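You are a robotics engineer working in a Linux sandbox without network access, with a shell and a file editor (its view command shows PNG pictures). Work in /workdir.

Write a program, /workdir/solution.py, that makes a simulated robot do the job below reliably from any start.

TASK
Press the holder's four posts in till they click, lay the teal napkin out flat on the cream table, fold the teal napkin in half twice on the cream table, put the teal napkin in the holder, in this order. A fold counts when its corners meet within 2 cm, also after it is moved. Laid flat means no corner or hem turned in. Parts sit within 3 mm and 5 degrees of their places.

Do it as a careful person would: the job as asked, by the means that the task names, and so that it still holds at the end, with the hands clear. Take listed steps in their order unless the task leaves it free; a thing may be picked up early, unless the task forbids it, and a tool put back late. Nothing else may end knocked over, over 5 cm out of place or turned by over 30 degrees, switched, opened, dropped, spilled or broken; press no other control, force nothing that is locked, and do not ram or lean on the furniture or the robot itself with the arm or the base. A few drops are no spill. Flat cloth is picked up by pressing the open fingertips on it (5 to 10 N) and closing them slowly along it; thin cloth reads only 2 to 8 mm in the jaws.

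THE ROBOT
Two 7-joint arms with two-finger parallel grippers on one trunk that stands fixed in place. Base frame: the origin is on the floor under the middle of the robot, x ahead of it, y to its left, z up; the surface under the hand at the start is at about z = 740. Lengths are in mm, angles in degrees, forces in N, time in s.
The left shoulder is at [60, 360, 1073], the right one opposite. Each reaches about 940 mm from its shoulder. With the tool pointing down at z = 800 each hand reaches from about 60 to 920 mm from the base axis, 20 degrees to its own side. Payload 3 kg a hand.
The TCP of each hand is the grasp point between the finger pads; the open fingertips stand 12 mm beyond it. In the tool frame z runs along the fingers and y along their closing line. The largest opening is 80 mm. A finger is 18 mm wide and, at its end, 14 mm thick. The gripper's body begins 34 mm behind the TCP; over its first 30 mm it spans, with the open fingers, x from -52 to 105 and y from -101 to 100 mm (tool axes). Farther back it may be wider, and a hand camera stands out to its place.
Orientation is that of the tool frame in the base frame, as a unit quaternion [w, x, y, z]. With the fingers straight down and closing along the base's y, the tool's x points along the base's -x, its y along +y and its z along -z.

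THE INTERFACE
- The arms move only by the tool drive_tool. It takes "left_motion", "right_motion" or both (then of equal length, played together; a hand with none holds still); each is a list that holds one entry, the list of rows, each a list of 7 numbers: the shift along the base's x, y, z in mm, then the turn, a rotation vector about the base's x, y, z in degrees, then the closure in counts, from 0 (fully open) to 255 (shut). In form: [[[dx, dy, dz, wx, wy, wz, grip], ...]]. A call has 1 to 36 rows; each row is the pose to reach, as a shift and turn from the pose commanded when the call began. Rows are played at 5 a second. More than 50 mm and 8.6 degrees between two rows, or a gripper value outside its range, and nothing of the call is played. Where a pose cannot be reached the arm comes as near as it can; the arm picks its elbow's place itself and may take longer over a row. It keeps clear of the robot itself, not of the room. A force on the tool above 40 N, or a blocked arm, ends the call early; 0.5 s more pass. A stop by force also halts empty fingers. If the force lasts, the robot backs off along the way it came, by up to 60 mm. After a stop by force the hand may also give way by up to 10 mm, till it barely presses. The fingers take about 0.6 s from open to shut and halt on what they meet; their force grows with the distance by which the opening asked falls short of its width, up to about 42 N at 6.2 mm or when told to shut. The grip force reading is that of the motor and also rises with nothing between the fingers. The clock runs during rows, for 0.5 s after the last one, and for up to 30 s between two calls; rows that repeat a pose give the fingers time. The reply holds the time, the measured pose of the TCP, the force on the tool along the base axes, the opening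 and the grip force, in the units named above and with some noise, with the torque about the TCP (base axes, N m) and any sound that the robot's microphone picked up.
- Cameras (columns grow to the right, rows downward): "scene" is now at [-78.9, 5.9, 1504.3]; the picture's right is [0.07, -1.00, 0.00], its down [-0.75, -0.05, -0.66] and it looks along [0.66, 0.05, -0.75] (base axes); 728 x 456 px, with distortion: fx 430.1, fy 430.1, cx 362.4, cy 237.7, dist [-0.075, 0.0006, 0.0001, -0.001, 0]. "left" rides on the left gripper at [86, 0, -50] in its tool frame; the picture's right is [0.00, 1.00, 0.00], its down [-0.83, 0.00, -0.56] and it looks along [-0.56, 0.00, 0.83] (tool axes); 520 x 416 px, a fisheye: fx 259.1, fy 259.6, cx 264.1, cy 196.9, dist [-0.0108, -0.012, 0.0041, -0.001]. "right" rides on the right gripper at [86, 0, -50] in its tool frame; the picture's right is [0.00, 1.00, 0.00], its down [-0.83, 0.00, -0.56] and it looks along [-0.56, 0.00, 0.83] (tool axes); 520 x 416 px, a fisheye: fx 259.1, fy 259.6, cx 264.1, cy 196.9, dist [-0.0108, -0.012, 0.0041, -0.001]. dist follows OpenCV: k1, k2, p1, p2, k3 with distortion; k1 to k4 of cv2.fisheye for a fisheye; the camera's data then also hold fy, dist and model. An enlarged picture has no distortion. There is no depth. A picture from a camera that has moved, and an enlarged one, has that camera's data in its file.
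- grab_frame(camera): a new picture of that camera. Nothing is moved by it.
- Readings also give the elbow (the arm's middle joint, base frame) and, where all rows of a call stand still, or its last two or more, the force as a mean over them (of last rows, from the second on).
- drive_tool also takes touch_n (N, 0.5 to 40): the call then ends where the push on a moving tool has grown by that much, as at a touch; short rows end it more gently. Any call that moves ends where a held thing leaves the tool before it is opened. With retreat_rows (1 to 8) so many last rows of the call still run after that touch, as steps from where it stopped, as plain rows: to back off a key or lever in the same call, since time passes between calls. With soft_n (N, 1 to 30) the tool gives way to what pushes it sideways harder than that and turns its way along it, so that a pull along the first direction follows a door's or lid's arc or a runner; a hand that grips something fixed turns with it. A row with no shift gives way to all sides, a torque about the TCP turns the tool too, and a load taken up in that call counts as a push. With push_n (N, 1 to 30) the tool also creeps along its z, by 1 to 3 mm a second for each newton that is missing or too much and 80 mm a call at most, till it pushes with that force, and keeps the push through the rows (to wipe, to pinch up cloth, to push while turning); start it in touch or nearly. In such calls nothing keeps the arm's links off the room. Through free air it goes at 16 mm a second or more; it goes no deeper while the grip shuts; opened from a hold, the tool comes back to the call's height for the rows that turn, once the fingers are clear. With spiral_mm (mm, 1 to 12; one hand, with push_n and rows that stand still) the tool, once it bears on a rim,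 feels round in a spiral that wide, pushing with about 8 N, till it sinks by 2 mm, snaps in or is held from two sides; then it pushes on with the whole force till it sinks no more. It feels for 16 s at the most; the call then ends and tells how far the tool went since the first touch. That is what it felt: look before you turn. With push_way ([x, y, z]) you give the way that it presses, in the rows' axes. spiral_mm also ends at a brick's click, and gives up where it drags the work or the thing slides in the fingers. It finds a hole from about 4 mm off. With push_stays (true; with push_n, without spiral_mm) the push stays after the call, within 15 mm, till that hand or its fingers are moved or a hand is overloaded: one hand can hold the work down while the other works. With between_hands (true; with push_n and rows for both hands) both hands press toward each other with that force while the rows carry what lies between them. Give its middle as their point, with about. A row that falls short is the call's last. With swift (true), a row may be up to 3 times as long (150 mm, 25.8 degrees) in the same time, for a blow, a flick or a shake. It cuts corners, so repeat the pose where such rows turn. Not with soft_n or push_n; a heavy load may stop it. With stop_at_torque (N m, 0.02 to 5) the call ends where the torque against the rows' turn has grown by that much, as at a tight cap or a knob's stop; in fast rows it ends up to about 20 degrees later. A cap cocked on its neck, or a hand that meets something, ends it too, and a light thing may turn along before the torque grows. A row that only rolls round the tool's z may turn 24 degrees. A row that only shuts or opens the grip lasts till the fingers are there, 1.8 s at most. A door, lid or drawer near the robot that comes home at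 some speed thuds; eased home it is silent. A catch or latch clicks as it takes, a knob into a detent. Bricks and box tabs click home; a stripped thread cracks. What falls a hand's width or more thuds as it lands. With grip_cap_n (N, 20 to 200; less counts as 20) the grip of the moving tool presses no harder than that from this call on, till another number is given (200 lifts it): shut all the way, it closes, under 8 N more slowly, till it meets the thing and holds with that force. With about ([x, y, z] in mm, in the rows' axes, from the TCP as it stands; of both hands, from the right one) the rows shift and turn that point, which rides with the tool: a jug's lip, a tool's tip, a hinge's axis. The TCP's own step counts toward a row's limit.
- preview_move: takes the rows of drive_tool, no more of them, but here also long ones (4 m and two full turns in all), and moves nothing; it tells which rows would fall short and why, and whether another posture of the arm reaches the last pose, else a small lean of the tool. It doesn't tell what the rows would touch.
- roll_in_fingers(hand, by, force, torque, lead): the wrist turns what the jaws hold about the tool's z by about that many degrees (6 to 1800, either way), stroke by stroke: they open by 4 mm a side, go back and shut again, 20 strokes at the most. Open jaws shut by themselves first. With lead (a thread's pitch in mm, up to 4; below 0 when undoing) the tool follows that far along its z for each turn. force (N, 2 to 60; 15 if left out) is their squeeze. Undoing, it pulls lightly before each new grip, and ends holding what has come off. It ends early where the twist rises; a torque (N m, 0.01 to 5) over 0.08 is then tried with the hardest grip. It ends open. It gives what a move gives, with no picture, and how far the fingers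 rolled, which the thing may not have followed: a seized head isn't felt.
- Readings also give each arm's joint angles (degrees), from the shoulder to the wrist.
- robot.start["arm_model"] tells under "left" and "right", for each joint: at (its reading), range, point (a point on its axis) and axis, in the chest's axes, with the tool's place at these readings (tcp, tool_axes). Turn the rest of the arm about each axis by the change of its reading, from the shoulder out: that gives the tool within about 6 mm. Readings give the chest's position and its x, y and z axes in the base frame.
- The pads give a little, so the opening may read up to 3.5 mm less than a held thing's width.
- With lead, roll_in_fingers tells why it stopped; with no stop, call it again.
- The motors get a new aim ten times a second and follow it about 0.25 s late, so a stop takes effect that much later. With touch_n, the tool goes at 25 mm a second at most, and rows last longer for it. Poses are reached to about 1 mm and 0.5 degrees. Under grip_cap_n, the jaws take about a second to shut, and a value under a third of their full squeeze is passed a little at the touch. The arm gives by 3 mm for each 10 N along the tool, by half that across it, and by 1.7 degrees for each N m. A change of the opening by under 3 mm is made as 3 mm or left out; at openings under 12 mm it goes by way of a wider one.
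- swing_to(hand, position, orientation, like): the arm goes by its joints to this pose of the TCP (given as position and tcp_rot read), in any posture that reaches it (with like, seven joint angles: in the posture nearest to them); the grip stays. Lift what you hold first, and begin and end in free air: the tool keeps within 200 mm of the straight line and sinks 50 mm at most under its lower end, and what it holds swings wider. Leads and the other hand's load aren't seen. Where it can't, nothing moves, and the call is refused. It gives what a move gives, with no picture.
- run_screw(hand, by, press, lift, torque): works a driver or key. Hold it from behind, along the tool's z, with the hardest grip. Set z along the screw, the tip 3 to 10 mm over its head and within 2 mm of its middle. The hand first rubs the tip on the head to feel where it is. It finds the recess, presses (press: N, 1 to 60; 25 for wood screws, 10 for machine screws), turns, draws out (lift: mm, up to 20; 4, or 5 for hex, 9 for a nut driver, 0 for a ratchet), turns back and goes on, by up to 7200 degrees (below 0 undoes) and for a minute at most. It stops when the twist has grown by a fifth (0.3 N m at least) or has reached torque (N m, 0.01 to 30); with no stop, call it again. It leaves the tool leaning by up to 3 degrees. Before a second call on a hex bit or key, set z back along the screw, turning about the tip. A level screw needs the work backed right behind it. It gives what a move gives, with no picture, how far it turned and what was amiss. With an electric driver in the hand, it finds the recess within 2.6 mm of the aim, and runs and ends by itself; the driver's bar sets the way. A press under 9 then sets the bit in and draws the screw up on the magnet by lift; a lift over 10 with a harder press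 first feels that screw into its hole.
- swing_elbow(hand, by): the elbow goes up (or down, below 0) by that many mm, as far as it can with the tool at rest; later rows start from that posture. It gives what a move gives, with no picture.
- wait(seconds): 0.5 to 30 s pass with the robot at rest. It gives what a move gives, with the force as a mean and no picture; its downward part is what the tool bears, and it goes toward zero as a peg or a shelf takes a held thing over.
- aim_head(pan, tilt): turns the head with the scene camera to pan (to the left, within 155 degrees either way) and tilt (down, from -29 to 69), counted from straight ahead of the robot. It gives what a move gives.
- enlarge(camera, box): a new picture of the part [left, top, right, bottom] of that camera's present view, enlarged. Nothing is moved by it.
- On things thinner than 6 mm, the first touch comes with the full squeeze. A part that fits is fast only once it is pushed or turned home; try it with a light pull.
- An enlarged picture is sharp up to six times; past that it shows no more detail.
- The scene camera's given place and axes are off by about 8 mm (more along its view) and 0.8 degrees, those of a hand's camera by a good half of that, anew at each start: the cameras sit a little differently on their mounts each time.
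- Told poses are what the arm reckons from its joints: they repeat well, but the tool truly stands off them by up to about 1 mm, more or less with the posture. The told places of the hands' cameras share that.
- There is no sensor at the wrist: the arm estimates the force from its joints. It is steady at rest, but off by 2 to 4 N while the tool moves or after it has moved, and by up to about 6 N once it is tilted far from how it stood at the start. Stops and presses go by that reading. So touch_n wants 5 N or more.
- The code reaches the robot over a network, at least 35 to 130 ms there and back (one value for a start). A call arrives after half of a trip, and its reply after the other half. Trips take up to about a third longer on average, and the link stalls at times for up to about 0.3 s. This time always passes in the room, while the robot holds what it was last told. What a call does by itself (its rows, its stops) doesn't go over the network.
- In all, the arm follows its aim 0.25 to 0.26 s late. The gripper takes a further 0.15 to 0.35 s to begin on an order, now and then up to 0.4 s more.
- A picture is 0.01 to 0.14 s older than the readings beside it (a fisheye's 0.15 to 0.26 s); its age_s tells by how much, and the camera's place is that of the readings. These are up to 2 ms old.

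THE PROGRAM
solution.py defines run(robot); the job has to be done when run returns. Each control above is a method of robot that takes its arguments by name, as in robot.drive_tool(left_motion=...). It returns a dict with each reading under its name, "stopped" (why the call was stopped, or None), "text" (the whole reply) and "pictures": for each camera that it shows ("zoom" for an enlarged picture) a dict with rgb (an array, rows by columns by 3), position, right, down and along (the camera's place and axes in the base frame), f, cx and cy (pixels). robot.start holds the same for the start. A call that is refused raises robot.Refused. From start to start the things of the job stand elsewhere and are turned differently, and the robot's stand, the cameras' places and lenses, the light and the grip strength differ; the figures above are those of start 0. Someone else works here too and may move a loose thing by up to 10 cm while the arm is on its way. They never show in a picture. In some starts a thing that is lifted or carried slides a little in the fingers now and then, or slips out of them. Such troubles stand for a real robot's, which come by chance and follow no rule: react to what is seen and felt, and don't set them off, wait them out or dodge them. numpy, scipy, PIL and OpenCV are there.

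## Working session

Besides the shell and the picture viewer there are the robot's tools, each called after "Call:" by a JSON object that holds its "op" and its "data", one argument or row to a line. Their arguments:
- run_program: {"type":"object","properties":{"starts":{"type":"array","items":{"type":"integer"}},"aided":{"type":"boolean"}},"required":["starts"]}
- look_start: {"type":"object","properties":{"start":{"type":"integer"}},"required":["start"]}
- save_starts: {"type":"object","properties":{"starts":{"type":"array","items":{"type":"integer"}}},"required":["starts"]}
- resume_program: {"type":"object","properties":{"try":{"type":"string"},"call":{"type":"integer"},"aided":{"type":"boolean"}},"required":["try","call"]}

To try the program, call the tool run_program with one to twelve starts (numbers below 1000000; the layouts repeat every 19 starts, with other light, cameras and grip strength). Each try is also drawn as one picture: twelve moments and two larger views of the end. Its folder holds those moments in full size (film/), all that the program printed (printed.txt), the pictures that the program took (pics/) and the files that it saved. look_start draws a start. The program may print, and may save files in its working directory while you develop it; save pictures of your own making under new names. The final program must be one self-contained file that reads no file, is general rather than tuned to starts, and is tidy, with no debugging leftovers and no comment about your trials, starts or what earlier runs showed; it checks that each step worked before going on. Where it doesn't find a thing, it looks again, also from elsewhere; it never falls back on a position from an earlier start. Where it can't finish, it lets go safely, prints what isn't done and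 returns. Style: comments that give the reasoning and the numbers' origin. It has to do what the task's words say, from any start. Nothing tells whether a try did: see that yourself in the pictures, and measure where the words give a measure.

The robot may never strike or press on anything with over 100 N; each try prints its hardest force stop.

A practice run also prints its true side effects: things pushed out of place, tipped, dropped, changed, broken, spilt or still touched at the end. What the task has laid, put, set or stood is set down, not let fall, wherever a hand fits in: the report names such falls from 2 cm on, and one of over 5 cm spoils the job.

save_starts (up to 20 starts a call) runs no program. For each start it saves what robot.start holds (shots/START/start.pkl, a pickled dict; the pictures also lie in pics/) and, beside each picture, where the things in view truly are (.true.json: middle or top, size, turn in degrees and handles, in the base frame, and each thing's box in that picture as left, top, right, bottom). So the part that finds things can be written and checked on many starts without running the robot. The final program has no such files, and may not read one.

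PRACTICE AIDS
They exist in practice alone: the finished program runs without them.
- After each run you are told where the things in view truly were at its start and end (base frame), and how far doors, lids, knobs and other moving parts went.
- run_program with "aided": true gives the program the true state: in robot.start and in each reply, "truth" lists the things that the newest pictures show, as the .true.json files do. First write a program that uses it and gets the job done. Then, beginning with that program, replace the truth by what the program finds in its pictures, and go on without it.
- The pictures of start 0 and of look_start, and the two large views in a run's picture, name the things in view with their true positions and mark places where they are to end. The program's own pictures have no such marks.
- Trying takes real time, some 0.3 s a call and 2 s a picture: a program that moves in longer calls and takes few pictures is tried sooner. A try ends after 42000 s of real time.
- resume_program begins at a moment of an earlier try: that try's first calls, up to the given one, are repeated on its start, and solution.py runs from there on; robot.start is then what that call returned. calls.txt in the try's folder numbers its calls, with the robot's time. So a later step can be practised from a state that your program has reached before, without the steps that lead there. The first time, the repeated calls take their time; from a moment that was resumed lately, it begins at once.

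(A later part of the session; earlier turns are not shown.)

```bash
cd /workdir; cat src/x5.py src/zdev.py src/build.py src/dev.py; cat /tmp/mk.sh /tmp/last.sh /tmp/sq2.py src/lg.sh; ls /tmp
```

```text
def smooth_out(H, ahead, stack, press=3.0):
    """ahead: toward the edge. The finger on the inner side strokes the flap over."""
    start = H.poses()
    def stop(s, h): return {k: p.moved(at(s * ahead, h)) for k, p in start.items()}
    way = [stop(0, 5), stop(14, 5), stop(26, 10), stop(46, 10), stop(46, 5)]
    H.rig.follow({k: [w[k] for w in way] for k in start}, speed=25)
    gaps(H.rig, 'over', ahead); probe(H, 'over')
    H.press(press, start)
    gaps(H.rig, 'pressed', ahead)
def fold2(n, outline, smooth=True, then=None):
    self = n
    hands, ahead, foot = self.hands, outline.side(180)[0], EDGE_JAWS[2] - 6
    hem = outline.box[:2] - NAPKIN / 2 * ahead
    hem += max(0.0, dist(hem, SHOULDER["right"][:2]) - 760) * ahead
    def lift(hold):
        return [hold.poses(hem + s * ahead, TOUCH_Z + z, wrap(angle_of(ahead), 180)) for s, z in ((245, 185), (228, 112))]
    if self.take_edge(outline, 180, NAPKIN / 2, functools.partial(edge_pinch, layers=2),
                      lambda hold: lift(hold) + self.arc(hold, hem, ahead, foot)):
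        hold = Hold(hands.poses())
        hands.carry(lift(hold), 70)
        probe(hands, "drawn")
        if self.fold_over([], hem, ahead, foot, {hand: hold.gap / 2 + EDGE_INSET[hand] for hand in HANDS}):
            hands.shift(-16 * UP, speed=40)
            hands.press(3.0, HANDS)
            probe(hands, "down")
            hands.work_jaws(66, {h: hands.raked[h] * 33 * heading(pose.yaw + 90) for h, pose in hands.poses().items()})
            gaps(self.rig, 'open', -ahead); probe(hands, 'open')
            if smooth: smooth_out(hands, -ahead, 3)
            hands.shift(25 * UP, speed=60); probe(hands, 'up'); gaps(self.rig, 'up', -ahead)
            if then: then(hands, -ahead)
            hands.rise()
            gaps(self.rig, 'after', -ahead)
def take_one(n, outline, facing, hand, inset, jaws, layers, route, cam_side=1):
    """One hand rakes an edge `inset` from its left end."""
    hands, (out, reach) = n.hands, outline.side(facing)
    along = np.sign(out[0]) * left_of(-out)
    corner = outline.box[:2] + reach * out - NAPKIN / 4 * along
    pinch = Pinch(corner - (jaws / 2 - 6) * out + inset * along, angle_of(along), jaws, -jaws / 2 * out, step=LAYER * layers, tilts=(0, 6, -6, 12, -12))
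    pinches = {hand: pinch}
    poses = hands.plan(pinches, lambda hold: heading(hold.yaws[hand]) @ along * cam_side > 0 and route(hold))
    sights = poses and n.sight(outline, pinches, poses)
    if not sights:
        log('no plan'); return False
    view, shift = sights[hand]
    found = find_corner(view, n.room.cream[hand], corner + shift, -out, along, 26.0)
    log('  end', shift, found and found[0] - corner, found and near_truth(n.rig, found[0], -out, along))
    shift = shift if found is None else found[0] - corner
    held = hands.pinch({hand: poses[hand].moved(at(shift, 0))})
    probe(hands, 'held')
    return held
def fold2_one(n, outline, inset=85.0, smooth=True, hand='left', jaws=52.0):
    self = n
    hands, ahead, foot = self.hands, outline.side(180)[0], jaws - 6
    line = np.sign(ahead[0]) * left_of(ahead); A = wrap(angle_of(ahead), 180)
    hem = outline.box[:2] - NAPKIN / 2 * ahead + (NAPKIN / 4 - inset) * line
    hem += max(0.0, dist(hem, SHOULDER[hand][:2]) - 760) * ahead
    H = lambda poses: Hold(poses, A)
    def lift(hold):
        return [hold.poses(hem + s * ahead, TOUCH_Z + z, A) for s, z in ((245, 185), (228, 112))]
    def route(hold):
        hold.yaws = {h: y - A for h, y in hold.yaws.items()}; hold.angle = A
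        return lift(hold) + self.arc(hold, hem, ahead, foot)
    if take_one(n, outline, 180, hand, inset, jaws, 2, route):
        hold = H(hands.poses())
        hands.carry(lift(hold), 70)
        probe(hands, "drawn")
        for part, speed in ((slice(0, 3), 140), (slice(3, 4), 100)):
            hands.carry(self.arc(hold, hem, ahead, foot)[part], speed, rest=2)
            view = self.room.look(hand); keep(self.room, 'arc', view, hand)
            found = find_corner(view, self.room.cream[hand], hem + inset * line, ahead, -line, 50.0)
            log('  lying', found and ((found[0] - inset * line - hem) @ np.array([ahead, line]).T, near_truth(self.rig, found[0], ahead, -line), round(angle_of(found[1]) - angle_of(-line), 1)))
            if found is not None: hem = found[0] - inset * line
        hands.carry(self.arc(hold, hem, ahead, foot)[4:], 70)
        hands.shift(-16 * UP, speed=40)
        hands.press(3.0, [hand])
        probe(hands, "down"); gaps(self.rig, 'down', -ahead)
        hands.work_jaws(66, {h: hands.raked[h] * 33 * heading(pose.yaw + 90) for h, pose in hands.poses().items()})
        gaps(self.rig, 'open', -ahead); probe(hands, 'open')
        if smooth: smooth_out(hands, -ahead, 3)
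        hands.shift(25 * UP, speed=60); probe(hands, 'up')
        hands.rise()
        gaps(self.rig, 'after', -ahead)
def fold2_s(n, outline, jaws=52.0, pat=False, over=0.0):
    self = n
    hands, ahead, foot = self.hands, -outline.side(180)[0], jaws - 6
    A = wrap(angle_of(ahead), 180); hang = NAPKIN - foot
    hem = self.spot - 120 * ahead
    marks = ((-50, hang - 28), (25, hang - 72), (NAPKIN / 2 + 38, hang - NAPKIN / 2 - 58))
    def lead(hold):
        return next((s for s in (-140, -120, -100) if hold.poses(hem + s * ahead, TOUCH_Z + hang + 35, A)), -80)
    def run_up(hold):
        return [hold.poses(hem + s * ahead, TOUCH_Z + z, A) for s, z in ((lead(hold), hang + 8), *marks)]
    def lift(hold):
        return hold.lift_way(hem + lead(hold) * ahead, TOUCH_Z + hang + 35, A)
    def route(hold):
        r = lift(hold) + run_up(hold) + self.arc(hold, hem, ahead, foot)
        log('  route', [int(bool(x)) for x in r], lead(hold))
        return r
    if self.take_edge(outline, 180, NAPKIN / 2, functools.partial(edge_pinch, layers=2), route):
        hold = Hold(hands.poses())
        hands.carry(lift(hold), 120, rest=5)
        probe(hands, "hang"); keep(self.room, 'hang', self.rig.look('scene'))
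        if self.fold_over(run_up(hold), hem, ahead, foot - over, {hand: hold.gap / 2 + EDGE_INSET[hand] for hand in HANDS}):
            hands.shift(-16 * UP, speed=40)
            hands.press(3.0, HANDS)
            probe(hands, "down")
            hands.work_jaws(66, {h: -hands.raked[h] * 33 * heading(pose.yaw + 90) for h, pose in hands.poses().items()})
            gaps(self.rig, 'open', -ahead); probe(hands, 'open')
            hands.shift(25 * UP, speed=60); probe(hands, 'up')
            hands.rise()
            gaps(self.rig, 'after', -ahead)
def bend_back(H, out, back=65.0, lift=35.0, low=7.0, drop=12.0):
    """The hands are 25 over the pressed flap, jaws 66, the near finger's face at the flap's edge."""
    rig = H.rig
    def move(s, z, **o): return rig.go({h: Pose(at(p.p[:2] + s * out, TOUCH_Z + z + dip(p.tilt) - TIP), p.yaw, p.lean) for h, p in H.poses().items()}, **o)
    move(-22 - 11, 30, opening=44.0, speed=60)
    move(0, low, speed=40, rest=1)
    probe(H, 'astride')
    steps = {h: [(p.moved(at(-22 * t * out, 0)), 44 * (1 - t)) for t in [*np.linspace(0, 1, 9)[1:], 1, 1, 1]] for h, p in H.poses().items()}
    rig.play(steps)
    probe(H, 'regrip')
    move(-12, low + lift, speed=50)
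    move(-back + 12, low + lift, speed=50, rest=2)
    probe(H, 'back')
    move(back - 12, low + lift, speed=50)
    move(12, low + drop, speed=40, rest=1)
    probe(H, 'forth'); gaps(rig, 'forth', out)
    steps = {h: [(p.moved(at(25 * t * out, 0)), 50 * t) for t in [*np.linspace(0, 1, 7)[1:], 1, 1]] for h, p in H.poses().items()}
    rig.play(steps)
    probe(H, 'loose'); gaps(rig, 'loose', out)
LAYS["crease"] = (165.0, 165.0, ((55, 32), (22, 9), (0, 8)))
def fold2_c(n, outline, jaws=72.0, insets=(10, 14), push=7.0, tilt=None, true=True, lay=True):
    global PINCH_PUSH
    hands, rig = n.hands, n.rig
    ahead = -outline.side(180)[0]; line = left_of(ahead); A = angle_of(ahead)
    mid = outline.box[:2]
    pinches = {h: Pinch(mid + SIDE[h] * (outline.width / 2 - i) * line, A + 90, jaws, tilts=(0, 6, 12, -6) if tilt is None or h == 'right' else (tilt,)) for h, i in zip(HANDS, insets)}
    end = mid - 10 * ahead
    def route(hold):
        return heading(hold.yaws['left'] + hold.angle) @ line < 0 and sum(n.lay_way(hold, end, A, 'crease', 1), [])
    poses = hands.plan(pinches, route)
    sights = poses and n.sight(outline, pinches, poses)
    if not sights: log('no plan'); return
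    C = corners(rig)[:, :2]
    shifts = {h: s for h, (_, s) in sights.items()}
    if true:
        for h in HANDS:
            shifts[h] = shifts[h] + ((C.mean(0) - pinches[h].place - shifts[h]) @ ahead) * ahead
    poses = shifted(poses, shifts)
    log('  corners', [((c - poses['left'].p[:2]) @ np.array([ahead, line]).T).round().astype(int).tolist() for c in C])
    PINCH_PUSH = push
    hands.pinch(poses); probe(hands, 'held')
    hands.shift(30 * UP, speed=60); probe(hands, 'lifted')
    if not lay: return
    up, down = n.lay_way(Hold(hands.poses()), end, A, 'crease', 1)
    hands.carry(up, 120, rest=4); probe(hands, 'hang')
    hands.carry(down, 90); probe(hands, 'down')
    hands.let_go(); gaps(rig, 'after', ahead)
def fold2_d(n, outline, jaws=52.0, tilt=15, drag=16.0, edge=4.0, right=14, push=7.0, lay=True, rj=None):
    global PINCH_PUSH
    hands, rig = n.hands, n.rig
    ahead = -outline.side(180)[0]; line = left_of(ahead); A = angle_of(ahead)
    mid = outline.box[:2]
    pinches = {h: Pinch(mid + SIDE[h] * (outline.width / 2 - i) * line, A + 90, jaws, tilts=(0, 6, 12, -6) if h == 'right' else (tilt,)) for h, i in zip(HANDS, (10, right))}
    end = mid - 10 * ahead
    def route(hold):
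        return heading(hold.yaws['left'] + hold.angle) @ line < 0 and sum(n.lay_way(hold, end, A, 'crease', 1), [])
    poses = hands.plan(pinches, route)
    sights = poses and n.sight(outline, pinches, poses)
    if not sights: log('no plan'); return
    C = corners(rig)[:, :2]
    shifts = {h: s for h, (_, s) in sights.items()}
    for h in HANDS:
        shifts[h] = shifts[h] + ((C.mean(0) - pinches[h].place - shifts[h]) @ ahead) * ahead
    poses = shifted(poses, shifts)
    def side(view, p):
        grid = level_grid(p, -line, ahead, (-40, 40), (-35, 35))
        cloth = cloth_in(view, n.room.cream['left'], grid)
        return p - (np.median(cloth.argmax(0)) / 2 - 40) * line
    rim = side(sights['left'][0], poses['left'].p[:2]); log('  rim', (rim - poses['left'].p[:2]) @ line)
    if drag:
        p = poses['left']; p = Pose(at(rim - 10 * line, p.p[2] + 8), p.yaw, p.lean)
        rig.go({'right': rig.pose('right').moved(at(-40 * line, 0))})
        hands.descend({'left': p}); hands.press(3.0, ['left'])
        rig.play({'left': [(rig.pose('left').moved(at(-drag * t * line, 0)), jaws) for t in [*np.linspace(0, 1, 7)[1:], 1]]}, push_n=3.0, push_way=STRAIGHT_DOWN)
        hands.shift(20 * UP, ['left'], speed=60)
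        rig.go({'left': poses['left'].at_height(830)}, rest=2)
        view = n.room.look('left'); keep(n.room, 'dragged', view, 'left')
        rim = side(view, poses['left'].p[:2]); log('  rim', (rim - poses['left'].p[:2]) @ line)
    p = poses['left']; low = TIP * math.sin(math.radians(tilt)) - 9 * math.cos(math.radians(tilt))
    poses['left'] = Pose(at(p.p[:2] + ((rim - p.p[:2]) @ line - edge + low) * line, p.p[2]), p.yaw, p.lean)
    rig.go({h: q.at_height(850) for h, q in poses.items()})
    PINCH_PUSH = push
    hands.descend({h: q.moved(10 * UP) for h, q in poses.items()}); hands.press(push, HANDS); probe(hands, 'on')
    hands.work_jaws(0.0, {h: np.zeros(2) for h in HANDS}, push)
    hands.raked = dict.fromkeys(HANDS, 0)
    hands.shift(20 * UP, speed=60); probe(hands, 'held')
    if not lay: return
    up, down = n.lay_way(Hold(hands.poses()), end, A, 'crease', 1)
    hands.carry(up, 120, rest=4); probe(hands, 'hang')
    hands.carry(down, 90); probe(hands, 'down')
    hands.let_go(); gaps(rig, 'after', ahead)
SAVED=[]
def nap(rig):
    t=rig.now.get('truth') or []; t=t['things'] if isinstance(t,dict) else t
    return next((x for x in t if x['name']=='teal napkin'),None)
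def corners(rig):
    n=nap(rig); return None if n is None else np.array(n['own_corners'])
def keep(room,tag,v,camera='scene'):
    SAVED.append(dict(tag=tag,camera=camera,picture=v.picture,mount=room.rig.mount[camera],cream=room.cream[camera],truth=nap(room.rig),table=room.table,holder=room.holder,block=room.block))
    pickle.dump(SAVED,open('seen.pkl','wb'))
def dump_state(room):
    pickle.dump(dict(mount=room.rig.mount,cream=room.cream,table=room.table,holder=room.holder,block=room.block,home=room.home,lane=room.lane,seated=room.seated),open('state.pkl','wb'))
def restore(room):
    import base64
    s=pickle.loads(base64.b64decode(STATE)); room.rig.mount.update(s.pop('mount')); room.__dict__.update(s); dump_state(room)
def told(rig):
    n=nap(rig)
    if n is None: return ''
    C=np.array(n['own_corners']); d=lambda i,j: round(dist(C[i],C[j]))
    return f"| open {n['lies_open']} top {n['top_z']:.0f} hems {d(0,1)} {d(1,2)} {d(2,3)} {d(3,0)} diag {d(0,2)} {d(1,3)} z {C[:,2].astype(int)}"
def centring(rig,poses,ahead,offset):
    C=corners(rig)
    if C is None: return ''
    C=C[:,:2]; s=C@ahead; lo,hi=C[s<s.mean()],C[s>=s.mean()]; a=left_of(ahead); out=[]
    for h,p in poses.items():
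        f=lambda S: np.interp(p.p[:2]@a,*zip(*sorted((c@a,c@ahead) for c in S))) if np.ptp(S@a)>100 else (S@ahead).mean()
        out.append(round(float(p.p[:2]@ahead-(f(lo)+f(hi))/2),1))
    return out,'border ok' if (C[0]-C.mean(0))@offset>0 else 'BORDER WRONG'
HOLDERS=np.array([[604, -82], [653, -169], [452, -187], [489, -148], [570, -197], [602, -277], [557, -118], [490, -12], [662, -166], [627, -216], [660, -147], [669, -214], [530, -87], [694, -195], [519, -75], [468, -175], [546, -122], [789, -148], [729, -228]])
def K(room): return int(np.argmin(np.linalg.norm(HOLDERS-room.home[:2],axis=1)))
def corner_truth(rig,view,place):
    C=corners(rig)
    if C is None: return ''
    k=int(np.argmin(np.linalg.norm(C[:,:2]-place,axis=1))); out=unit(C[k,:2]-C[:,:2].mean(0))
    return f"c{k} out {(C[k,:2]-place)@out:.0f} z {C[k,2]-740:.0f}"
def near_truth(rig,place,ahead,across):
    C=corners(rig)
    if C is None: return ''
    return [(k,round((c[:2]-place)@ahead),round((c[:2]-place)@across)) for k,c in enumerate(C) if dist(c[:2],place)<45 and c[2]<770]
def probe(H,tag):
    rig=H.rig
    if 'truth' not in rig.now: return
    for h in H.pinches: keep(H.room,tag,rig.look(h),h)
    C=corners(rig)
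    if C is None: return
    hold=Hold(H.poses()); F=np.array([at(heading(hold.angle),0),at(heading(hold.angle+90),0),UP]); h=next(iter(H.pinches))
    log('  @'+tag,round(hold.gap),[rig.width(h) for h in H.pinches],[(F@(c-rig.pose(h).p)).round().astype(int).tolist() for c in C])
def gaps(rig,tag,ahead):
    rig.look('scene'); C=corners(rig)
    if C is None: return
    F=np.array([at(ahead,0),at(left_of(ahead),0),UP]); base=C[np.argmin(C[:,2])]
    log('  #'+tag,'max',round(max(dist(a,b) for a in C for b in C)),[(F@(c-base)).round().astype(int).tolist() for c in C])
import sys,glob,re
# usage: build.py main_file [final]
parts=sorted(glob.glob('/workdir/src/[a-y]_*.py'))+[f'/workdir/src/{sys.argv[1]}']
final='final' in sys.argv
if not final: parts.insert(-1,'/workdir/src/zdev.py')
out=[]
for p in parts:
    t=open(p).read()
    if final:
        t=re.sub(r'(?ms)^[ ]*# DEV<\n.*?^[ ]*# DEV>\n','',t)
        t=''.join(l for l in t.splitlines(True) if '# DEV' not in l)
    out.append(t.strip('\n')+'\n')
st=[a[6:] for a in sys.argv if a.startswith('state=')]
if st:
    import base64; out.append('STATE=%r\n'%base64.b64encode(open(f'/workdir/runs/{st[0]}/state.pkl','rb').read()))
src='\n\n'.join(out)
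src=re.sub(r'\n{4,}','\n\n\n',src)
compile(src,'solution.py','exec')
open('/workdir/solution.py','w').write(src)
print(len(src.splitlines()),'lines')
import sys,glob,json,pickle,os
sys.path.insert(0,'/workdir/src')
import numpy as np, cv2
def load_mod():
    import types
    m=types.ModuleType('sol')
    src='\n'.join(open(p).read() for p in sorted(glob.glob('/workdir/src/[a-y]_*.py')))
    open('/tmp/sol_dev.py','w').write(src)
    exec(compile(src,'/tmp/sol_dev.py','exec'),m.__dict__); m.log=lambda *a: (print(*a) if os.environ.get('V') else None)
    return m
def pic(path):
    path=path[:-4] if path.endswith('.png') else path
    p=json.load(open(path+'.json'))
    for k in ('position','right','down','along','dist'):
        if k in p: p[k]=np.array(p[k],float)
    p['rgb']=cv2.imread(path+'.png')[...,::-1].copy(); return p
def sheet(ims,cols,W=None,name='a'):
    out=[]
    for im in ims:
        im=np.asarray(im)
        if im.dtype==bool: im=im.astype(np.uint8)*255
        if im.ndim==2: im=np.dstack([im]*3)
        im=np.clip(im,0,255).astype(np.uint8)
        if W: im=cv2.resize(im,None,fx=W/im.shape[1],fy=W/im.shape[1],interpolation=cv2.INTER_AREA)
        out.append(im)
    H=max(i.shape[0] for i in out); Wd=max(i.shape[1] for i in out)
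    o=np.zeros((H*((len(out)+cols-1)//cols),Wd*cols,3),np.uint8)
    for k,im in enumerate(out): o[k//cols*H:k//cols*H+im.shape[0],k%cols*Wd:k%cols*Wd+im.shape[1]]=im
    cv2.imwrite(f'/workdir/v/{name}.png',o[...,::-1])
from layouts import layout, rect
import re
def mounts(d):
    l=[x for x in open(d+'/log.txt') if 'mounts' in x][0]
    return {c:np.array([float(v) for v in re.findall(r'-?[\d.]+',s)]) for c,s in re.findall(r"'(\w+)': array\(\[([^\]]*)\]",l)}
#!/bin/bash
# usage: mk.sh STATE_RUN helper.py <<< body
cd /workdir; { cat src/$2; cat; } > src/z99.py; python3 src/build.py z99.py state=$1
#!/bin/bash
cd /workdir; date; r=$(ls runs | tail -1); src/lg.sh runs/$r ${3:-1,50} 200; tail -5 runs/$r/printed.txt; [ -n "$1" ] && python3 /tmp/sq2.py ${2:-6 0.95} $r:$1
import sys,pickle,cv2,numpy as np
# usage: sq2.py cols scale run:i,j,k ... : crops round the fingers
cols,sc=int(sys.argv[1]),float(sys.argv[2]); out=[]
for a in sys.argv[3:]:
  r,idx=a.split(':'); D=pickle.load(open(f'/workdir/runs/{r}/seen.pkl','rb'))
  for i in (idx.split(',') if idx[0].isdigit() else [i for i,d in enumerate(D) if d['tag'] in idx.split(',')]):
    d=D[int(i)]; im=d['picture']['rgb'][...,::-1]
    if d['camera']!='scene': im=im[70:330,114:414]
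    im=cv2.resize(im,(int(300*sc),int(260*sc)),interpolation=cv2.INTER_AREA if sc<1 or d['camera']=='scene' else cv2.INTER_CUBIC)
    im=np.clip(255*(im/255.)**.6,0,255).astype(np.uint8)
    cv2.putText(im,f"{r.split('start')[1]} {i} {d['tag']} {d['camera'][0]}",(3,13),0,.45,(0,0,255),1); out.append(im)
while len(out)%cols: out.append(out[0]*0)
cv2.imwrite('/workdir/v/a.png',np.vstack([np.hstack(out[k:k+cols]) for k in range(0,len(out),cols)]))
#!/bin/bash
# usage: lg.sh RUNDIR [sed range | -N for tail] [width] [extra grep -v]
f() { grep -v "ELBOW\|   holder \[\|mounts\|   block \[\|   post \[\|as was asked\|   bar \|   lying \[${4:+\|$4}" $1/log.txt | sed 's/; the commanded pose.*{/ {/; s/stopped in //; s/ lean \[ *-\?0\.[0-9]* *-\?0\.[0-9]* *\]//g; s/np.float64//g; s/array//g; s/\.0\b//g; s/  */ /g' | cut -c1-${3:-150}; }
if [[ $2 == -* ]]; then f "$@" | tail $2; else f "$@" | sed -n "${2:-1,40}p"; fi
at.py
bar.py
bash_jobs.1000
bash_tool_635ace73-3169-48c5-b409-b9eb346c2a1a
bd.py
cells.py
cn.sh
cor.py
corn.py
corn2.py
corn3.py
corn4.py
crop.py
e1.py
e2.py
e3.py
e4.py
e5.py
e6.py
ed.py
elb.py
f1.py
f_old.py
fc.py
fc2.py
fc3.py
fc4.py
fd.sh
fl.sh
g_old.py
hv.py
ik.py
ins.py
last.sh
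lay.py
line_io_timeout_responses
lying.pkl
lying.py
mk.sh
mv.py
mv.sh
np.sh
off.py
p1.py
pale.py
pale2.py
pk.py
rel.py
seen.py
seq.py
sg.py
sol_dev.py
sq2.py
src_016
t1.py
t10.py
t11.py
t12.py
t2.py
t20.py
t21.py
t22.py
t23.py
t24.py
t3.py
t4.py
t5.py
t6.py
t7.py
t8.py
t9.py
top.py
tuck.py
vis.py
```

```bash
cd /workdir; ls runs/093_start30 runs/101_start11 runs/088_start11; cat runs/101_start11/log.txt | cut -c1-260; for s in 19 20 21 22 24 26 27 30 32 34 35 36; do echo == $s; grep -E "^SEE|move|FLAT|misfit|flipped|posts done" runs/093_start$s/log.txt | cut -c1-150 | head -5; done
```

```text
runs/088_start11:
calls.txt
film.png
log.txt
printed.txt
seen.pkl
solution.py
state.pkl

runs/093_start30:
calls.txt
film.png
log.txt
printed.txt
solution.py
state.pkl

runs/101_start11:
calls.txt
film.png
log.txt
printed.txt
seen.pkl
solution.py
state.pkl
SEE f1 [660. 110.  26.] 371 182 fill 0.943 cell 0.0 area 64 C 2 | open 0.5 top 762 hems 12 365 7 376 diag 369 372 z [741 752 742 741] t 400
  shift left [-4.5  3. ] 0.94
  shift right [-7.5  6. ] 0.87
  rim 9.499999999999991
  rim 1.500000000000017
  @on 150 [52.0, 52.0] [[182, 17, -15], [179, 15, -4], [-179, 7, -15], [-186, 0, -15]]
  @held 149 [2.2, 2.8] [[168, 15, -32], [161, 13, -21], [-159, 12, -32], [-169, 1, -32]]
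  @hang 150 [2.2, 2.8] [[3, 9, -186], [22, 12, -174], [1, 16, -172], [0, 0, -186]]
  @down 150 [2.5, 3.0] [[-163, 14, -20], [-150, 18, -20], [-153, 21, -20], [-166, 6, -19]]
  #after max 20 [[0, 0, 0], [14, 4, 0], [11, 8, 0], [-2, -7, 1]]
SEE f2 [588.  69.  23.] 191 185 fill 0.933 cell 0.0 area 33 C 2 | open 0.26 top 759 hems 15 5 20 7 diag 13 20 z [741 741 741 742] t 472
== 19
posts done 243.6
SEE s0 [711. 217.  70.] 258 129 fill 0.678 cell 0.0 area 23 C 0 | open 0.2 top 816 hems 151 183 106 143 diag 81 273 z [756 747 787 741] t 338
 move tips -1 {'left': array([731, 321]), 'right': array([659, 127])}
SEE s0 [529. 144.  84.] 295 224 fill 0.566 cell 0.0 area 37 C 1 | open 0.32 top 787 hems 192 267 144 328 diag 212 301 z [742 743 763 741] t 410
 move tips 1 {'left': array([459, 268]), 'right': array([605,  65])}
== 20
posts done 336.0
SEE s0 [613. 187. -73.] 238 141 fill 0.739 cell 0.0 area 25 C 0 | open 0.18 top 808 hems 137 144 140 144 diag 105 250 z [744 741 806 741] t 473
 move tip 1 {'left': array([661, 118])}
SEE s0 [648. 106. -28.] 360 157 fill 0.613 cell 0.0 area 35 C 0 | open 0.27 top 784 hems 191 112 252 78 diag 297 150 z [744 770 741 742] t 512
 move tips -1 {'left': array([511, 173]), 'right': array([732,  92])}
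== 21
posts done 237.7
SEE s0 [510. 270. -80.] 232 141 fill 0.776 cell 0.0 area 25 C 0 | open 0.19 top 805 hems 148 129 131 120 diag 86 237 z [749 741 794 741] t 387
 move tip 1 {'left': array([466, 333])}
SEE s0 [711. 141. -33.] 404 129 fill 0.751 cell 0.0 area 39 C 0 | open 0.31 top 771 hems 96 188 88 271 diag 283 179 z [748 741 764 741] t 425
 move tips -1 {'left': array([555, 223]), 'right': array([761,  88])}
== 22
posts done 240.4
SEE s0 [581. 228. -80.] 235 150 fill 0.665 cell 0.0 area 24 C 0 | open 0.18 top 805 hems 139 145 122 139 diag 51 252 z [741 742 777 741] t 298
 move tips 1 {'left': array([543, 298]), 'right': array([641, 153])}
SEE s0 [755. 104.  17.] 207 199 fill 0.734 cell 0.0 area 30 C 0 | open 0.22 top 794 hems 129 179 35 96 diag 103 191 z [794 743 753 753] t 347
 move tip 1 {'left': array([696,  27])}
== 24
posts done 335.0
SEE s0 [527. 133.  43.] 232 157 fill 0.675 cell 0.0 area 25 C 0 | open 0.18 top 815 hems 152 152 128 140 diag 72 245 z [741 741 798 741] t 404
 move tips -1 {'left': array([553, 226]), 'right': array([478,  49])}
SEE s0 [523.  83. -81.] 391 212 fill 0.808 cell 0.0 area 67 C 1 | open 0.54 top 773 hems 165 327 182 353 diag 357 405 z [741 742 741 741] t 477
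 move tips 1 {'left': array([537, 237]), 'right': array([624, -34])}
== 26
posts done 219.0
SEE s0 [495. 309. -88.] 218 146 fill 0.787 cell 0.0 area 25 C 0 | open 0.18 top 812 hems 152 149 149 146 diag 83 256 z [741 746 812 741] t 309
 move tips -1 {'left': array([442, 393]), 'right': array([517, 221])}
SEE s0 [511. 183. -76.] 250 197 fill 0.777 cell 0.0 area 38 C 1 | open 0.3 top 791 hems 40 196 196 240 diag 157 263 z [741 749 741 741] t 352
 move tips -1 {'left': array([555, 297]), 'right': array([473,  98])}
== 27
posts done 435.2
SEE s0 [547. 160.  81.] 211 133 fill 0.733 cell 0.0 area 21 C 0 | open 0.16 top 805 hems 151 176 83 120 diag 108 227 z [741 742 798 742] t 487
 move tip 1 {'left': array([555, 237])}
== 30
posts done 317.1
SEE s0 [671. 192.  75.] 240 170 fill 0.696 cell 0.0 area 28 C 0 | open 0.2 top 804 hems 149 102 171 136 diag 99 249 z [741 741 794 741] t 364
 move tips 1 {'left': array([712, 271]), 'right': array([654,  97])}
SEE s0 [779.  88.  58.] 352 314 fill 0.739 cell 0.0 area 82 C 2 | open 0.59 top 788 hems 301 183 180 368 diag 257 356 z [741 741 760 742] t 415
 move tips -1 {'left': array([768, 273]), 'right': array([586,  25])}
== 32
posts done 732.9
SEE s0 [575.  53. -85.] 153 147 fill 0.789 cell 0.0 area 18 C 0 | open 0.13 top 803 hems 174 60 67 53 diag 117 122 z [741 761 769 747] t 756
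 move tip 1 {'left': array([520, 101])}
SEE s0 [668.  65.   4.] 390 186 fill 0.554 cell 0.0 area 40 C 0 | open 0.33 top 783 hems 136 245 186 249 diag 109 354 z [745 756 741 742] t 815
 move tip 1 {'left': array([662, 130])}
== 34
posts done 330.3
SEE s0 [547. 203. -63.] 254 164 fill 0.688 cell 0.0 area 29 C 0 | open 0.23 top 808 hems 133 225 105 154 diag 162 267 z [746 748 769 741] t 361
 move tip 1 {'left': array([572, 102])}
SEE s0 [746.  73. -18.] 324 166 fill 0.71 cell 0.0 area 38 C 0 | open 0.27 top 804 hems 208 186 130 129 diag 126 299 z [741 741 741 744] t 425
 move tip 1 {'left': array([626, 136])}
== 35
posts done 756.8
SEE s0 [503. 178.  10.] 219 133 fill 0.639 cell 0.0 area 19 C 0 | open 0.14 top 797 hems 100 80 48 54 diag 38 78 z [741 741 755 779] t 827
 move tip 1 {'left': array([452, 197])}
SEE s0 [748.  38. -27.] 281 157 fill 0.77 cell 0.0 area 34 C 0 | open 0.26 top 783 hems 175 92 37 228 diag 243 100 z [745 758 760 741] t 888
 move tip 1 {'left': array([630,  30])}
== 36
posts done 430.0
SEE s0 [650. 169.  87.] 245 129 fill 0.735 cell 0.0 area 23 C 0 | open 0.2 top 810 hems 134 198 90 172 diag 115 273 z [741 742 783 741] t 477
 move tips 1 {'left': array([653, 276]), 'right': array([664,  84])}
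SEE s0 [759.  45.   9.] 274 259 fill 0.582 cell 0.0 area 41 C 1 | open 0.33 top 789 hems 163 187 114 238 diag 294 203 z [741 741 744 743] t 534
 move tips -1 {'left': array([806, 157]), 'right': array([657, -16])}
```

```bash
cd /workdir; ls -la runs/*/seen.pkl | awk '{print $5, $9}' | sed 's/runs\///; s/\/seen.pkl//' | awk '{printf "%s:%d ", $2, $1/1e6}'; echo; df -h /workdir | tail -1; du -sh /workdir; python3 -c "import mujoco" ; grep -l "border ok\|BORDER" runs/*/log.txt | tr '\n' ' '
```

```text
016_start0:6 016_start2:6 016_start7:6 016_start9:6 018_start9:3 019_start9:4 020_start9:4 021_start9:1 022_start9:0 023_start9:1 024_start9:1 025_start9:0 026_start9:0 030_start9:5 031_start9:1 032_start9:1 033_start9:1 035_start9:0 036_start9:0 037_start9:0 039_start9:3 040_start9:4 041_start9:3 043_start1:3 043_start2:29 043_start3:29 043_start5:29 044_start7:3 045_start7:3 046_start7:5 051_start7:3 052_start1:0 052_start13:0 052_start3:4 052_start5:0 052_start8:0 053_start0:2 055_start0:28 055_start1:32 055_start10:32 055_start11:15 055_start15:14 055_start2:32 055_start4:32 055_start6:24 055_start7:16 055_start8:7 055_start9:14 056_start11:13 057_start11:8 058_start11:19 059_start11:9 060_start11:9 061_start11:0 063_start11:0 064_start11:8 065_start11:11 069_start11:11 070_start11:10 071_start11:16 072_start11:27 073_start11:0 074_start11:0 075_start11:19 076_start11:12 077_start11:12 078_start11:12 079_start11:25 080_start11:18 081_start11:13 082_start11:13 085_start11:32 088_start11:30 093_start22:3 093_start26:38 093_start27:1 093_start34:6 093_start35:8 094_start24:6 095_start11:13 096_start11:1 097_start11:7 098_start11:13 099_start11:20 100_start11:8 101_start11:9 
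/dev/vda        252G  2.7G   79G   4% /
1.2G	/workdir
runs/042_start9/log.txt runs/043_start10/log.txt runs/043_start4/log.txt runs/043_start6/log.txt runs/043_start7/log.txt runs/052_start0/log.txt runs/052_start10/log.txt runs/052_start11/log.txt runs/052_start17/log.txt runs/052_start6/log.txt 
```

```bash
cd /workdir; cat /tmp/fl.sh; for s in 19 20 21 22 24 26 27 30 32 34 35 36; do echo -n "== $s: "; grep -E "^SEE|^ move|FLAT|misfit|flipped" runs/093_start$s/log.txt | python3 -c "
import sys,re
o=[]
for l in sys.stdin:
    if l.startswith('SEE s0 '): o.append(re.search(r'open ([\d.]+)',l).group(1).replace('0.','.'))
    elif l.startswith('SEE s0b'): o.append('('+re.search(r'open ([\d.]+)',l).group(1).replace('0.','.')+')')
    elif l.startswith(' move'): w=l.split(); o.append({'tip':'1','tips':'2','hem':'H'}[w[1]]+('+' if w[2]=='1' else '-'))
    elif 'FLAT' in l: o.append('FLAT')
    elif 'misfit' in l: o.append('m'+l.split()[1])
print(' '.join(o))"; done
```

```text
#!/bin/bash
for r in "$@"; do echo "== $r"; awk '/^SEE/{for(i=1;i<=NF;i++) if($i=="open"){printf "%s%s ", ($2=="s0"?"":$2":"), $(i+1)}} /^ move/{printf "[%s%s%s] ",$2,($2=="tip"?substr($4,3,1):""),($3<0?"-":"")} /blocked/{printf "BLK "} /^FLAT/{printf "FLAT "} /flipped/{printf "FLIP "} /misfit/{printf "mis%s ",$2} /set down/{printf "SD "} /^  short/{printf "sh "} /hover failed/{printf "HF "} END{print ""}' $r/log.txt; done
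== 19: .2 2- .32 2+ .44 2- .46 1+ .31 1+ .33 2- .51 2+ .88 (.92) 2- .85 (.86) H+ .62 2- .75 H+ .94 (.96) H- .95 (.96) H+ .79 (.79) 2- .92 (.92) H+ .89 (.91) 2- .92 (.92) H- .81 (.82) 2+ .93 (.93) H- .96 (.96) H+
== 20: .18 1+ .27 2- .58 2+ .87 (.87) H- .9 (.91) H+ .9 (.88) H- .89 (.91) H+ .88 (.9) H- .95 (.97) FLAT m21 .51 1+ .37 1+
== 21: .19 1+ .31 2- .43 2+ .35 2- .47 2+ .93 (.94) H- .95 (.96) 2+ .29 2- .54 1+ .39 2- .37 2- .42 1+ .34 1+ .33 1+ .33 2- .6 1+ .5 2- .56 2- .55 1+ .32 2-
== 22: .18 2+ .22 1+
== 24: .18 2- .54 2+ .84 (.84) H- .98 (.98) H+ .88 (.88) 2- .96 (.96) H- .84 (.84) 2+ .88 (.89) H- .96 (.98) H+ .87 (.87) 2- .93 (.94) H- .85 (.85) 2+ .92 (.92) H- .99 (.99) 2- .97 (.97) 2+ .92 (.93) H+ .85 (.85) 2- .96 (.96) H- .85 (.85) H+ .99 (.99) FLAT m8 m16
== 26: .18 2- .3 2- .52 1+ .42 1+ .34 1+ .32 1+ .29 1+ .39 1+ .35 1+ .37 2- .48 1+ .43 1+ .47 1+ .4 1+ .29 1+ .33 2- .46 2- .34 2- .41 2- .38 2+
== 27: .16 1+
== 30: .2 2+ .59 2- .93 (.93) H+ .98 (.98) FLAT m18 .5 1+ .33 2- .26 2+ .34 2- .34 2- .37 2- .35 2+ .74 H- .93 (.95) H+ .84 (.86) H- .9 (.91) H+ .96 (.96) H- .96 (.96) H+ .97 (.97) FLAT m12 m17 .26 2+ .47 2- .85 (.86) H+ .97 (.97) FLAT m10 m17
== 32: .13 1+ .33 1+ .21 1+ .39 2- .3 2+ .43 2- .81 (.81) H+ .96 (.96) H- .95 (.95) H+ .97 (.97) FLAT m16 m20 .26 2+ .54 2- .91 (.91) H+ .91 (.91) H- .84 (.85) 2+ .88 (.88) H- .89 (.9) H- .91 (.91) H+ .83 (.87) H- .96 (.96) 2+ .95 (.95) H- .97 (.98) FLAT m7 m43 .26 1+ .2 1+ .26 1+ .32 1+ .26 2+
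== 34: .23 1+ .27 1+ .29 1+ .18 1+
== 35: .14 1+ .26 1+ .32 1+ .3 1+ .39 1+
== 36: .2 2+ .33 2- .73 H- .93 (.93) H+ .99 (.99) FLAT m15 m22 .25 2+ .39 2- .54 2- .81 (.82) 2+ .79 (.79) 2- .79 (.8) 2+ .81 (.82) H- .82 (.83) 2+ .81 (.81) H- .84 (.88) H+ .86 (.87) H- .96 (.96) FLAT m128 .61 2+ .77 (.77) H- .97 (.97) FLAT m27 .48 2+ .47 2- .47 2- .51 2+ .55 2- .83 (.84) H+ .97 (.97) H- .95 (.97) H+ .98 (.98) H- .88 (.88) H+ .96 (.96) 2- .95 (.95) H+ .83 (.86) 2- .85 (.85) H- .82 (.78) H+ .9 (.94) H- .96 (.97) 2+ .84 (.84) 2- .96 (.97) H+ .83 (.83) H-
```

```bash
cd /workdir; python3 -c "import mujoco; print(mujoco.__version__)"; pip list 2>/dev/null | head -40; for r in 042_start9 043_start10 043_start4 043_start6 043_start7 052_start0 052_start10 052_start11 052_start17 052_start6; do echo == $r; grep -E "border ok|BORDER|^SEE (s1|s2|f1|f2|fold|load|s3)|misfit" runs/$r/log.txt | sed 's/.*| open/ open/' | cut -c1-130 | head -12; done
```

```text
3.10.0
== 042_start9
  centring ([np.float64(-0.6), np.float64(0.6)], 'border ok')
 open 0.5 top 761 hems 40 354 21 373 diag 388 340 z [741 741 747 749] t 838
  centring ([np.float64(-12.1), np.float64(-11.0)], 'border ok')
 open 0.26 top 769 hems 43 41 27 12 diag 17 39 z [742 743 741 741] t 876
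  centring ([np.float64(-0.7), np.float64(-3.2)], 'border ok')
 open 0.49 top 756 hems 364 13 376 9 diag 374 367 z [742 752 743 741] t 1605
  centring ([np.float64(4.0), np.float64(-0.3)], 'border ok')
 open 0.26 top 767 hems 20 48 46 21 diag 67 7 z [741 748 745 741] t 1647
== 043_start10
  centring ([np.float64(11.4), np.float64(1.8)], 'border ok') (('left', 'right'),)
 open 0.5 top 755 hems 32 375 29 358 diag 386 347 z [747 741 741 745] t 869
 open 0.51 top 757 hems 37 374 41 358 diag 398 333 z [748 741 741 746] t 920
  centring ([np.float64(15.4), np.float64(4.6)], 'border ok') (('right',), ('left',))
 open 0.28 top 760 hems 47 15 29 73 diag 60 40 z [747 741 741 741] t 972
 open 0.28 top 759 hems 48 18 29 63 diag 61 19 z [746 742 741 741] t 1008
 open 0.28 top 766 hems 43 31 35 69 diag 65 26 z [746 744 742 742] t 1047
 open 0.29 top 783 hems 39 57 33 84 diag 87 47 z [769 761 759 759] t 1131
== 043_start4
  centring ([np.float64(-1.7), np.float64(-0.5)], 'border ok') (('left', 'right'),)
 open 0.49 top 767 hems 23 373 7 374 diag 381 367 z [741 741 748 747] t 607
 open 0.51 top 768 hems 33 373 15 376 diag 382 368 z [742 741 748 744] t 644
  centring ([np.float64(-6.1), np.float64(-7.9)], 'border ok') (('left', 'right'),)
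 open 0.27 top 768 hems 19 5 21 9 diag 15 26 z [745 742 741 740] t 681
 open 0.18 top 779 hems 13 25 40 47 diag 37 46 z [742 741 741 741] t 732
 open 0.18 top 778 hems 11 128 60 94 diag 120 97 z [742 741 743 758] t 765
 open 0.18 top 777 hems 10 129 61 100 diag 126 99 z [742 741 742 756] t 824
== 043_start6
  centring ([np.float64(0.5), np.float64(1.0)], 'border ok') (('left', 'right'),)
 open 0.5 top 765 hems 19 373 10 373 diag 383 363 z [749 743 741 741] t 676
 open 0.5 top 762 hems 9 371 6 375 diag 378 368 z [745 744 745 741] t 709
  centring ([np.float64(2.1), np.float64(0.5)], 'border ok') (('right',), ('left',))
 open 0.18 top 779 hems 23 59 37 15 diag 41 38 z [741 741 741 740] t 759
 open 0.18 top 785 hems 50 92 55 62 diag 75 105 z [740 741 741 741] t 792
 open 0.28 top 769 hems 22 255 204 36 diag 236 53 z [751 741 741 740] t 829
 open 0.28 top 769 hems 22 255 204 36 diag 236 53 z [751 741 741 740] t 849
== 043_start7
  centring ([np.float64(-2.5), np.float64(-17.0)], 'BORDER WRONG') (('left', 'right'),)
 open 0.52 top 757 hems 40 355 17 374 diag 363 367 z [741 742 748 742] t 869
 open 0.54 top 754 hems 47 353 28 371 diag 368 359 z [741 742 746 745] t 908
  centring ([np.float64(-6.0), np.float64(-3.5)], 'border ok') (('right',), ('left',))
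 open 0.29 top 760 hems 48 14 33 39 diag 43 46 z [741 744 741 742] t 960
 open 0.19 top 784 hems 83 55 41 31 diag 64 53 z [741 754 741 741] t 1019
 open 0.19 top 785 hems 78 54 43 30 diag 62 49 z [741 754 741 741] t 1062
 open 0.19 top 787 hems 69 48 45 30 diag 63 40 z [741 754 741 741] t 1128
== 052_start0
  centring ([-1.5, -3.6], 'border ok')
 open 0.49 top 765 hems 373 13 376 18 diag 385 364 z [741 745 741 741] t 924
 misfit 23
 misfit 30
 misfit 35
  centring ([1.3, 2.8], 'border ok')
 open 0.5 top 771 hems 377 27 371 40 diag 384 367 z [741 741 741 742] t 1354
 misfit 17
 misfit 13
 misfit 11
  centring ([0.8, 1.9], 'border ok')
 open 0.26 top 766 hems 41 44 7 9 diag 3 47 z [741 741 741 741] t 1471
== 052_start10
  centring ([-0.6, -3.0], 'border ok')
 open 0.51 top 762 hems 370 32 361 38 diag 397 333 z [741 755 741 741] t 2431
 misfit 30
 misfit 27
 misfit 27
  centring ([-4.0, -3.5], 'border ok')
 open 0.5 top 764 hems 364 20 379 26 diag 381 362 z [749 751 741 741] t 3918
 misfit 20
 misfit 31
 misfit 28
== 052_start11
  centring ([-0.6, 2.0], 'border ok')
 open 0.51 top 766 hems 25 372 30 374 diag 395 351 z [741 741 744 745] t 1284
 misfit 16
 misfit 16
 misfit 16
  centring ([-11.8, 0.0], 'border ok')
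 open 0.28 top 764 hems 19 85 69 7 diag 70 17 z [741 741 741 741] t 1325
 misfit 70
 misfit 70
  centring ([1.0, -6.8], 'BORDER WRONG')
 open 0.51 top 756 hems 357 29 362 20 diag 380 338 z [744 741 747 742] t 1823
 misfit 20
== 052_start17
  centring ([8.6, 5.3], 'BORDER WRONG')
 open 0.54 top 755 hems 373 32 369 36 diag 378 366 z [741 744 741 741] t 881
 misfit 29
 misfit 29
 misfit 29
  centring ([-1.3, 1.0], 'border ok')
 open 0.51 top 767 hems 378 11 368 24 diag 388 358 z [741 741 741 741] t 1666
 misfit 12
 misfit 12
  centring ([-13.1, -10.0], 'BORDER WRONG')
 open 0.26 top 770 hems 29 12 9 35 diag 40 6 z [741 743 743 742] t 1715
 misfit 22
== 052_start6
  centring ([-2.7, -7.4], 'border ok')
 open 0.5 top 765 hems 371 12 377 10 diag 383 365 z [742 742 741 741] t 1665
 misfit 20
 misfit 11
 misfit 11
  centring ([5.3, -0.5], 'border ok')
 open 0.28 top 773 hems 9 125 26 144 diag 133 136 z [741 741 741 741] t 1751
 misfit 139
 misfit 139
  centring ([1.9, 5.2], 'border ok')
 open 0.51 top 765 hems 375 14 372 27 diag 388 359 z [741 741 741 741] t 2584
 misfit 14
```

```bash
cd /workdir; for s in 19 20 24 30 32 36; do echo "== $s"; python3 - $s <<'E'
import sys,re
L=open(f'/workdir/runs/093_start{sys.argv[1]}/log.txt').read().splitlines()
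prev=None;cur=None
for l in L:
    if l.startswith('SEE'):
        m=re.search(r'open ([\d.]+) top (\d+) hems ([\d ]+) diag',l); st=(m.group(1),m.group(3))
        if cur: print(cur,'->',*st); cur=None
        prev=st
    elif l.startswith(' move') and float(prev[0])>.7: w=l.split(); cur=f"{prev[0]:4} {prev[1]} {w[1]}{w[2]:>2}"
    elif l.startswith('  hang') and cur:
        m=re.search(r'hems ([\d ]+) diag',l); cur+=f" | gap {l.split()[1]} "
    elif l.startswith('  taut') and cur: cur+=' T'+l.split()[1]
E
done
```

```text
== 19
0.92 278 364 341 316 tips-1 T275 | gap 272  -> 0.85 299 361 303 242
0.86 307 363 295 256 hem 1 T233 | gap 249  -> 0.62 258 263 325 124
0.75 228 347 330 248 hem 1 T224 | gap 251  -> 0.94 351 352 359 351
0.96 359 366 362 359 hem-1 T244 | gap 267  -> 0.95 367 359 361 364
0.96 365 362 362 366 hem 1 T247 | gap 267  -> 0.79 358 230 348 272
0.79 356 233 350 271 tips-1 T281 | gap 278  -> 0.92 357 340 323 316
0.92 356 340 323 318 hem 1 T238 | gap 251  -> 0.89 342 354 343 335
0.91 339 361 350 337 tips-1 T290 | gap 287  -> 0.92 363 326 277 319
0.92 365 326 277 319 hem-1 T245 | gap 250  -> 0.81 354 261 344 243
0.82 354 263 354 248 tips 1 T281 | gap 275  -> 0.93 366 355 308 358
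0.93 366 355 308 358 hem-1 T246 | gap 268  -> 0.96 371 357 345 353
0.96 370 363 352 356 hem 1 T249 | gap 268  -> 0.64 268 240 237 262
== 20
0.87 298 357 350 347 hem-1 T233 | gap 270  -> 0.9 363 342 367 321
0.91 368 342 367 310 hem 1 T223 | gap 251  -> 0.9 364 332 375 273
0.88 367 314 375 280 hem-1 T227 | gap 254  -> 0.89 340 283 371 353
0.91 352 276 374 369 hem 1 T243 | gap 259  -> 0.88 352 297 372 368
0.9  362 283 373 362 hem-1 | gap 251  -> 0.95 345 326 368 360
== 24
0.84 332 366 300 294 hem-1 T248 | gap 268  -> 0.98 344 348 351 347
0.98 346 344 351 349 hem 1 T240 | gap 269  -> 0.88 298 357 271 351
0.88 298 357 280 361 tips-1 T287 | gap 290  -> 0.96 341 368 358 353
0.96 341 368 358 353 hem-1 T246 | gap 271  -> 0.84 267 331 262 349
0.84 268 331 262 352 tips 1 T294 | gap 295  -> 0.88 323 369 309 297
0.89 329 371 309 297 hem-1 T247 | gap 256  -> 0.96 353 349 351 349
0.98 354 370 351 349 hem 1 T249 | gap 255  -> 0.87 284 343 266 349
0.87 284 343 276 360 tips-1 T289 | gap 287  -> 0.93 324 368 355 351
0.94 325 370 354 351 hem-1 T245 | gap 251  -> 0.85 275 368 264 348
0.85 275 369 266 349 tips 1 T287 | gap 285  -> 0.92 335 370 319 315
0.92 341 370 318 315 hem-1 T249 | gap 269  -> 0.99 363 375 351 350
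0.99 365 375 353 353 tips-1 T313 | gap 311  -> 0.97 352 360 355 338
0.97 352 360 356 338 tips 1 T296 | gap 292  -> 0.92 361 347 310 298
0.93 363 349 311 298 hem 1 T245 | gap 252  -> 0.85 346 315 355 264
0.85 346 315 360 274 tips-1 T291 | gap 291  -> 0.96 355 327 345 364
0.96 366 343 345 364 hem-1 T247 | gap 268  -> 0.85 332 302 361 259
0.85 332 303 365 259 hem 1 T246 | gap 252  -> 0.99 368 359 370 370
== 30
0.93 330 352 353 345 hem 1 T232 | gap 268  -> 0.98 365 370 366 367
0.74 247 238 362 294 hem-1 T241 | gap 255  -> 0.93 320 339 339 335
0.95 334 341 339 347 hem 1 T232 | gap 255  -> 0.84 319 277 341 244
0.86 362 297 337 259 hem-1 T245 | gap 267  -> 0.9 297 357 356 318
0.91 294 366 358 333 hem 1 T230 | gap 250  -> 0.96 366 362 352 371
0.96 368 363 351 372 hem-1 T249 | gap 251  -> 0.96 371 362 359 366
0.96 370 362 363 366 hem 1 T244 | gap 250  -> 0.97 370 367 368 365
0.86 265 356 359 293 hem 1 T238 | gap 267  -> 0.97 371 371 371 366
== 32
0.81 285 360 323 255 hem 1 T233 | gap 267  -> 0.96 364 369 361 362
0.96 364 369 362 362 hem-1 T242 | gap 266  -> 0.95 362 367 363 373
0.95 362 367 364 373 hem 1 T244 | gap 268  -> 0.97 369 367 370 376
0.91 356 367 270 308 hem 1 T246 | gap 267  -> 0.91 365 371 370 305
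0.91 364 370 370 304 hem-1 T221 | gap 235  -> 0.84 354 245 367 345
0.85 362 246 367 345 tips 1 T264 | gap 262  -> 0.88 349 222 360 373
0.88 349 222 360 374 hem-1 T248 | gap 257  -> 0.89 358 246 351 371
0.9  363 255 361 370 hem-1 T252 | gap 268  -> 0.91 361 257 357 372
0.91 366 265 358 372 hem 1 T189 | gap 183  -> 0.83 305 256 363 305
0.87 316 257 363 346 hem-1 T224 | gap 252  -> 0.96 365 366 361 372
0.96 367 366 363 372 tips 1 T315 | gap 317  -> 0.95 359 340 341 374
0.95 359 340 341 374 hem-1 T253 | gap 267  -> 0.97 361 359 360 375
== 36
0.73 356 310 232 296 hem-1 T207 | gap 273  -> 0.93 347 371 368 358
0.93 347 371 368 358 hem 1 T247 | gap 267  -> 0.99 371 370 373 370
0.82 348 334 342 220 tips 1 T249 | gap 252  -> 0.79 342 264 342 218
0.79 337 264 342 218 tips-1 T253 | gap 254  -> 0.79 340 261 342 214
0.8  352 259 350 239 tips 1 T259 | gap 264  -> 0.81 344 251 357 244
0.82 349 253 359 249 hem-1 T207 | gap 208  -> 0.82 360 283 363 249
0.83 359 278 370 269 tips 1 T267 | gap 271  -> 0.81 337 261 365 281
0.81 340 257 365 281 hem-1 T208 | gap 286  -> 0.84 359 298 366 265
0.88 368 336 370 265 hem 1 T203 | gap 217  -> 0.86 350 321 364 270
0.87 357 336 364 270 hem-1 T228 | gap 284  -> 0.96 365 356 369 364
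0.77 232 279 241 371 hem-1 T249 | gap 268  -> 0.97 362 361 361 376
0.84 292 360 347 306 hem 1 T240 | gap 268  -> 0.97 360 370 361 355
0.97 363 369 363 360 hem-1 T242 | gap 253  -> 0.95 351 371 343 337
0.97 359 371 353 365 hem 1 T250 | gap 267  -> 0.98 363 370 364 366
0.98 364 369 365 366 hem-1 T250 | gap 269  -> 0.88 300 349 279 374
0.88 301 349 280 374 hem 1 T246 | gap 255  -> 0.96 360 374 367 368
0.96 361 372 367 369 tips-1 T316 | gap 315  -> 0.95 356 353 353 367
0.95 356 353 353 367 hem 1 T245 | gap 252  -> 0.83 360 328 265 337
0.86 361 330 270 358 tips-1 T245 | gap 248  -> 0.85 344 314 262 343
0.85 347 314 261 341 hem-1 T207 | gap 210  -> 0.82 338 341 268 333
0.78 344 344 272 330 hem 1 T201 | gap 206  -> 0.9 358 357 324 343
0.94 364 363 334 346 hem-1 T242 | gap 252  -> 0.96 354 362 349 356
0.97 357 359 351 355 tips 1 T263 | gap 261  -> 0.84 320 354 282 277
0.84 321 356 283 277 tips-1 T295 | gap 294  -> 0.96 338 334 344 340
0.97 340 334 349 348 hem 1 T225 | gap 235  -> 0.83 310 308 265 347
0.83 310 308 272 357 hem-1 T240 | gap 251  -> 0.86 363 237 353 374
```

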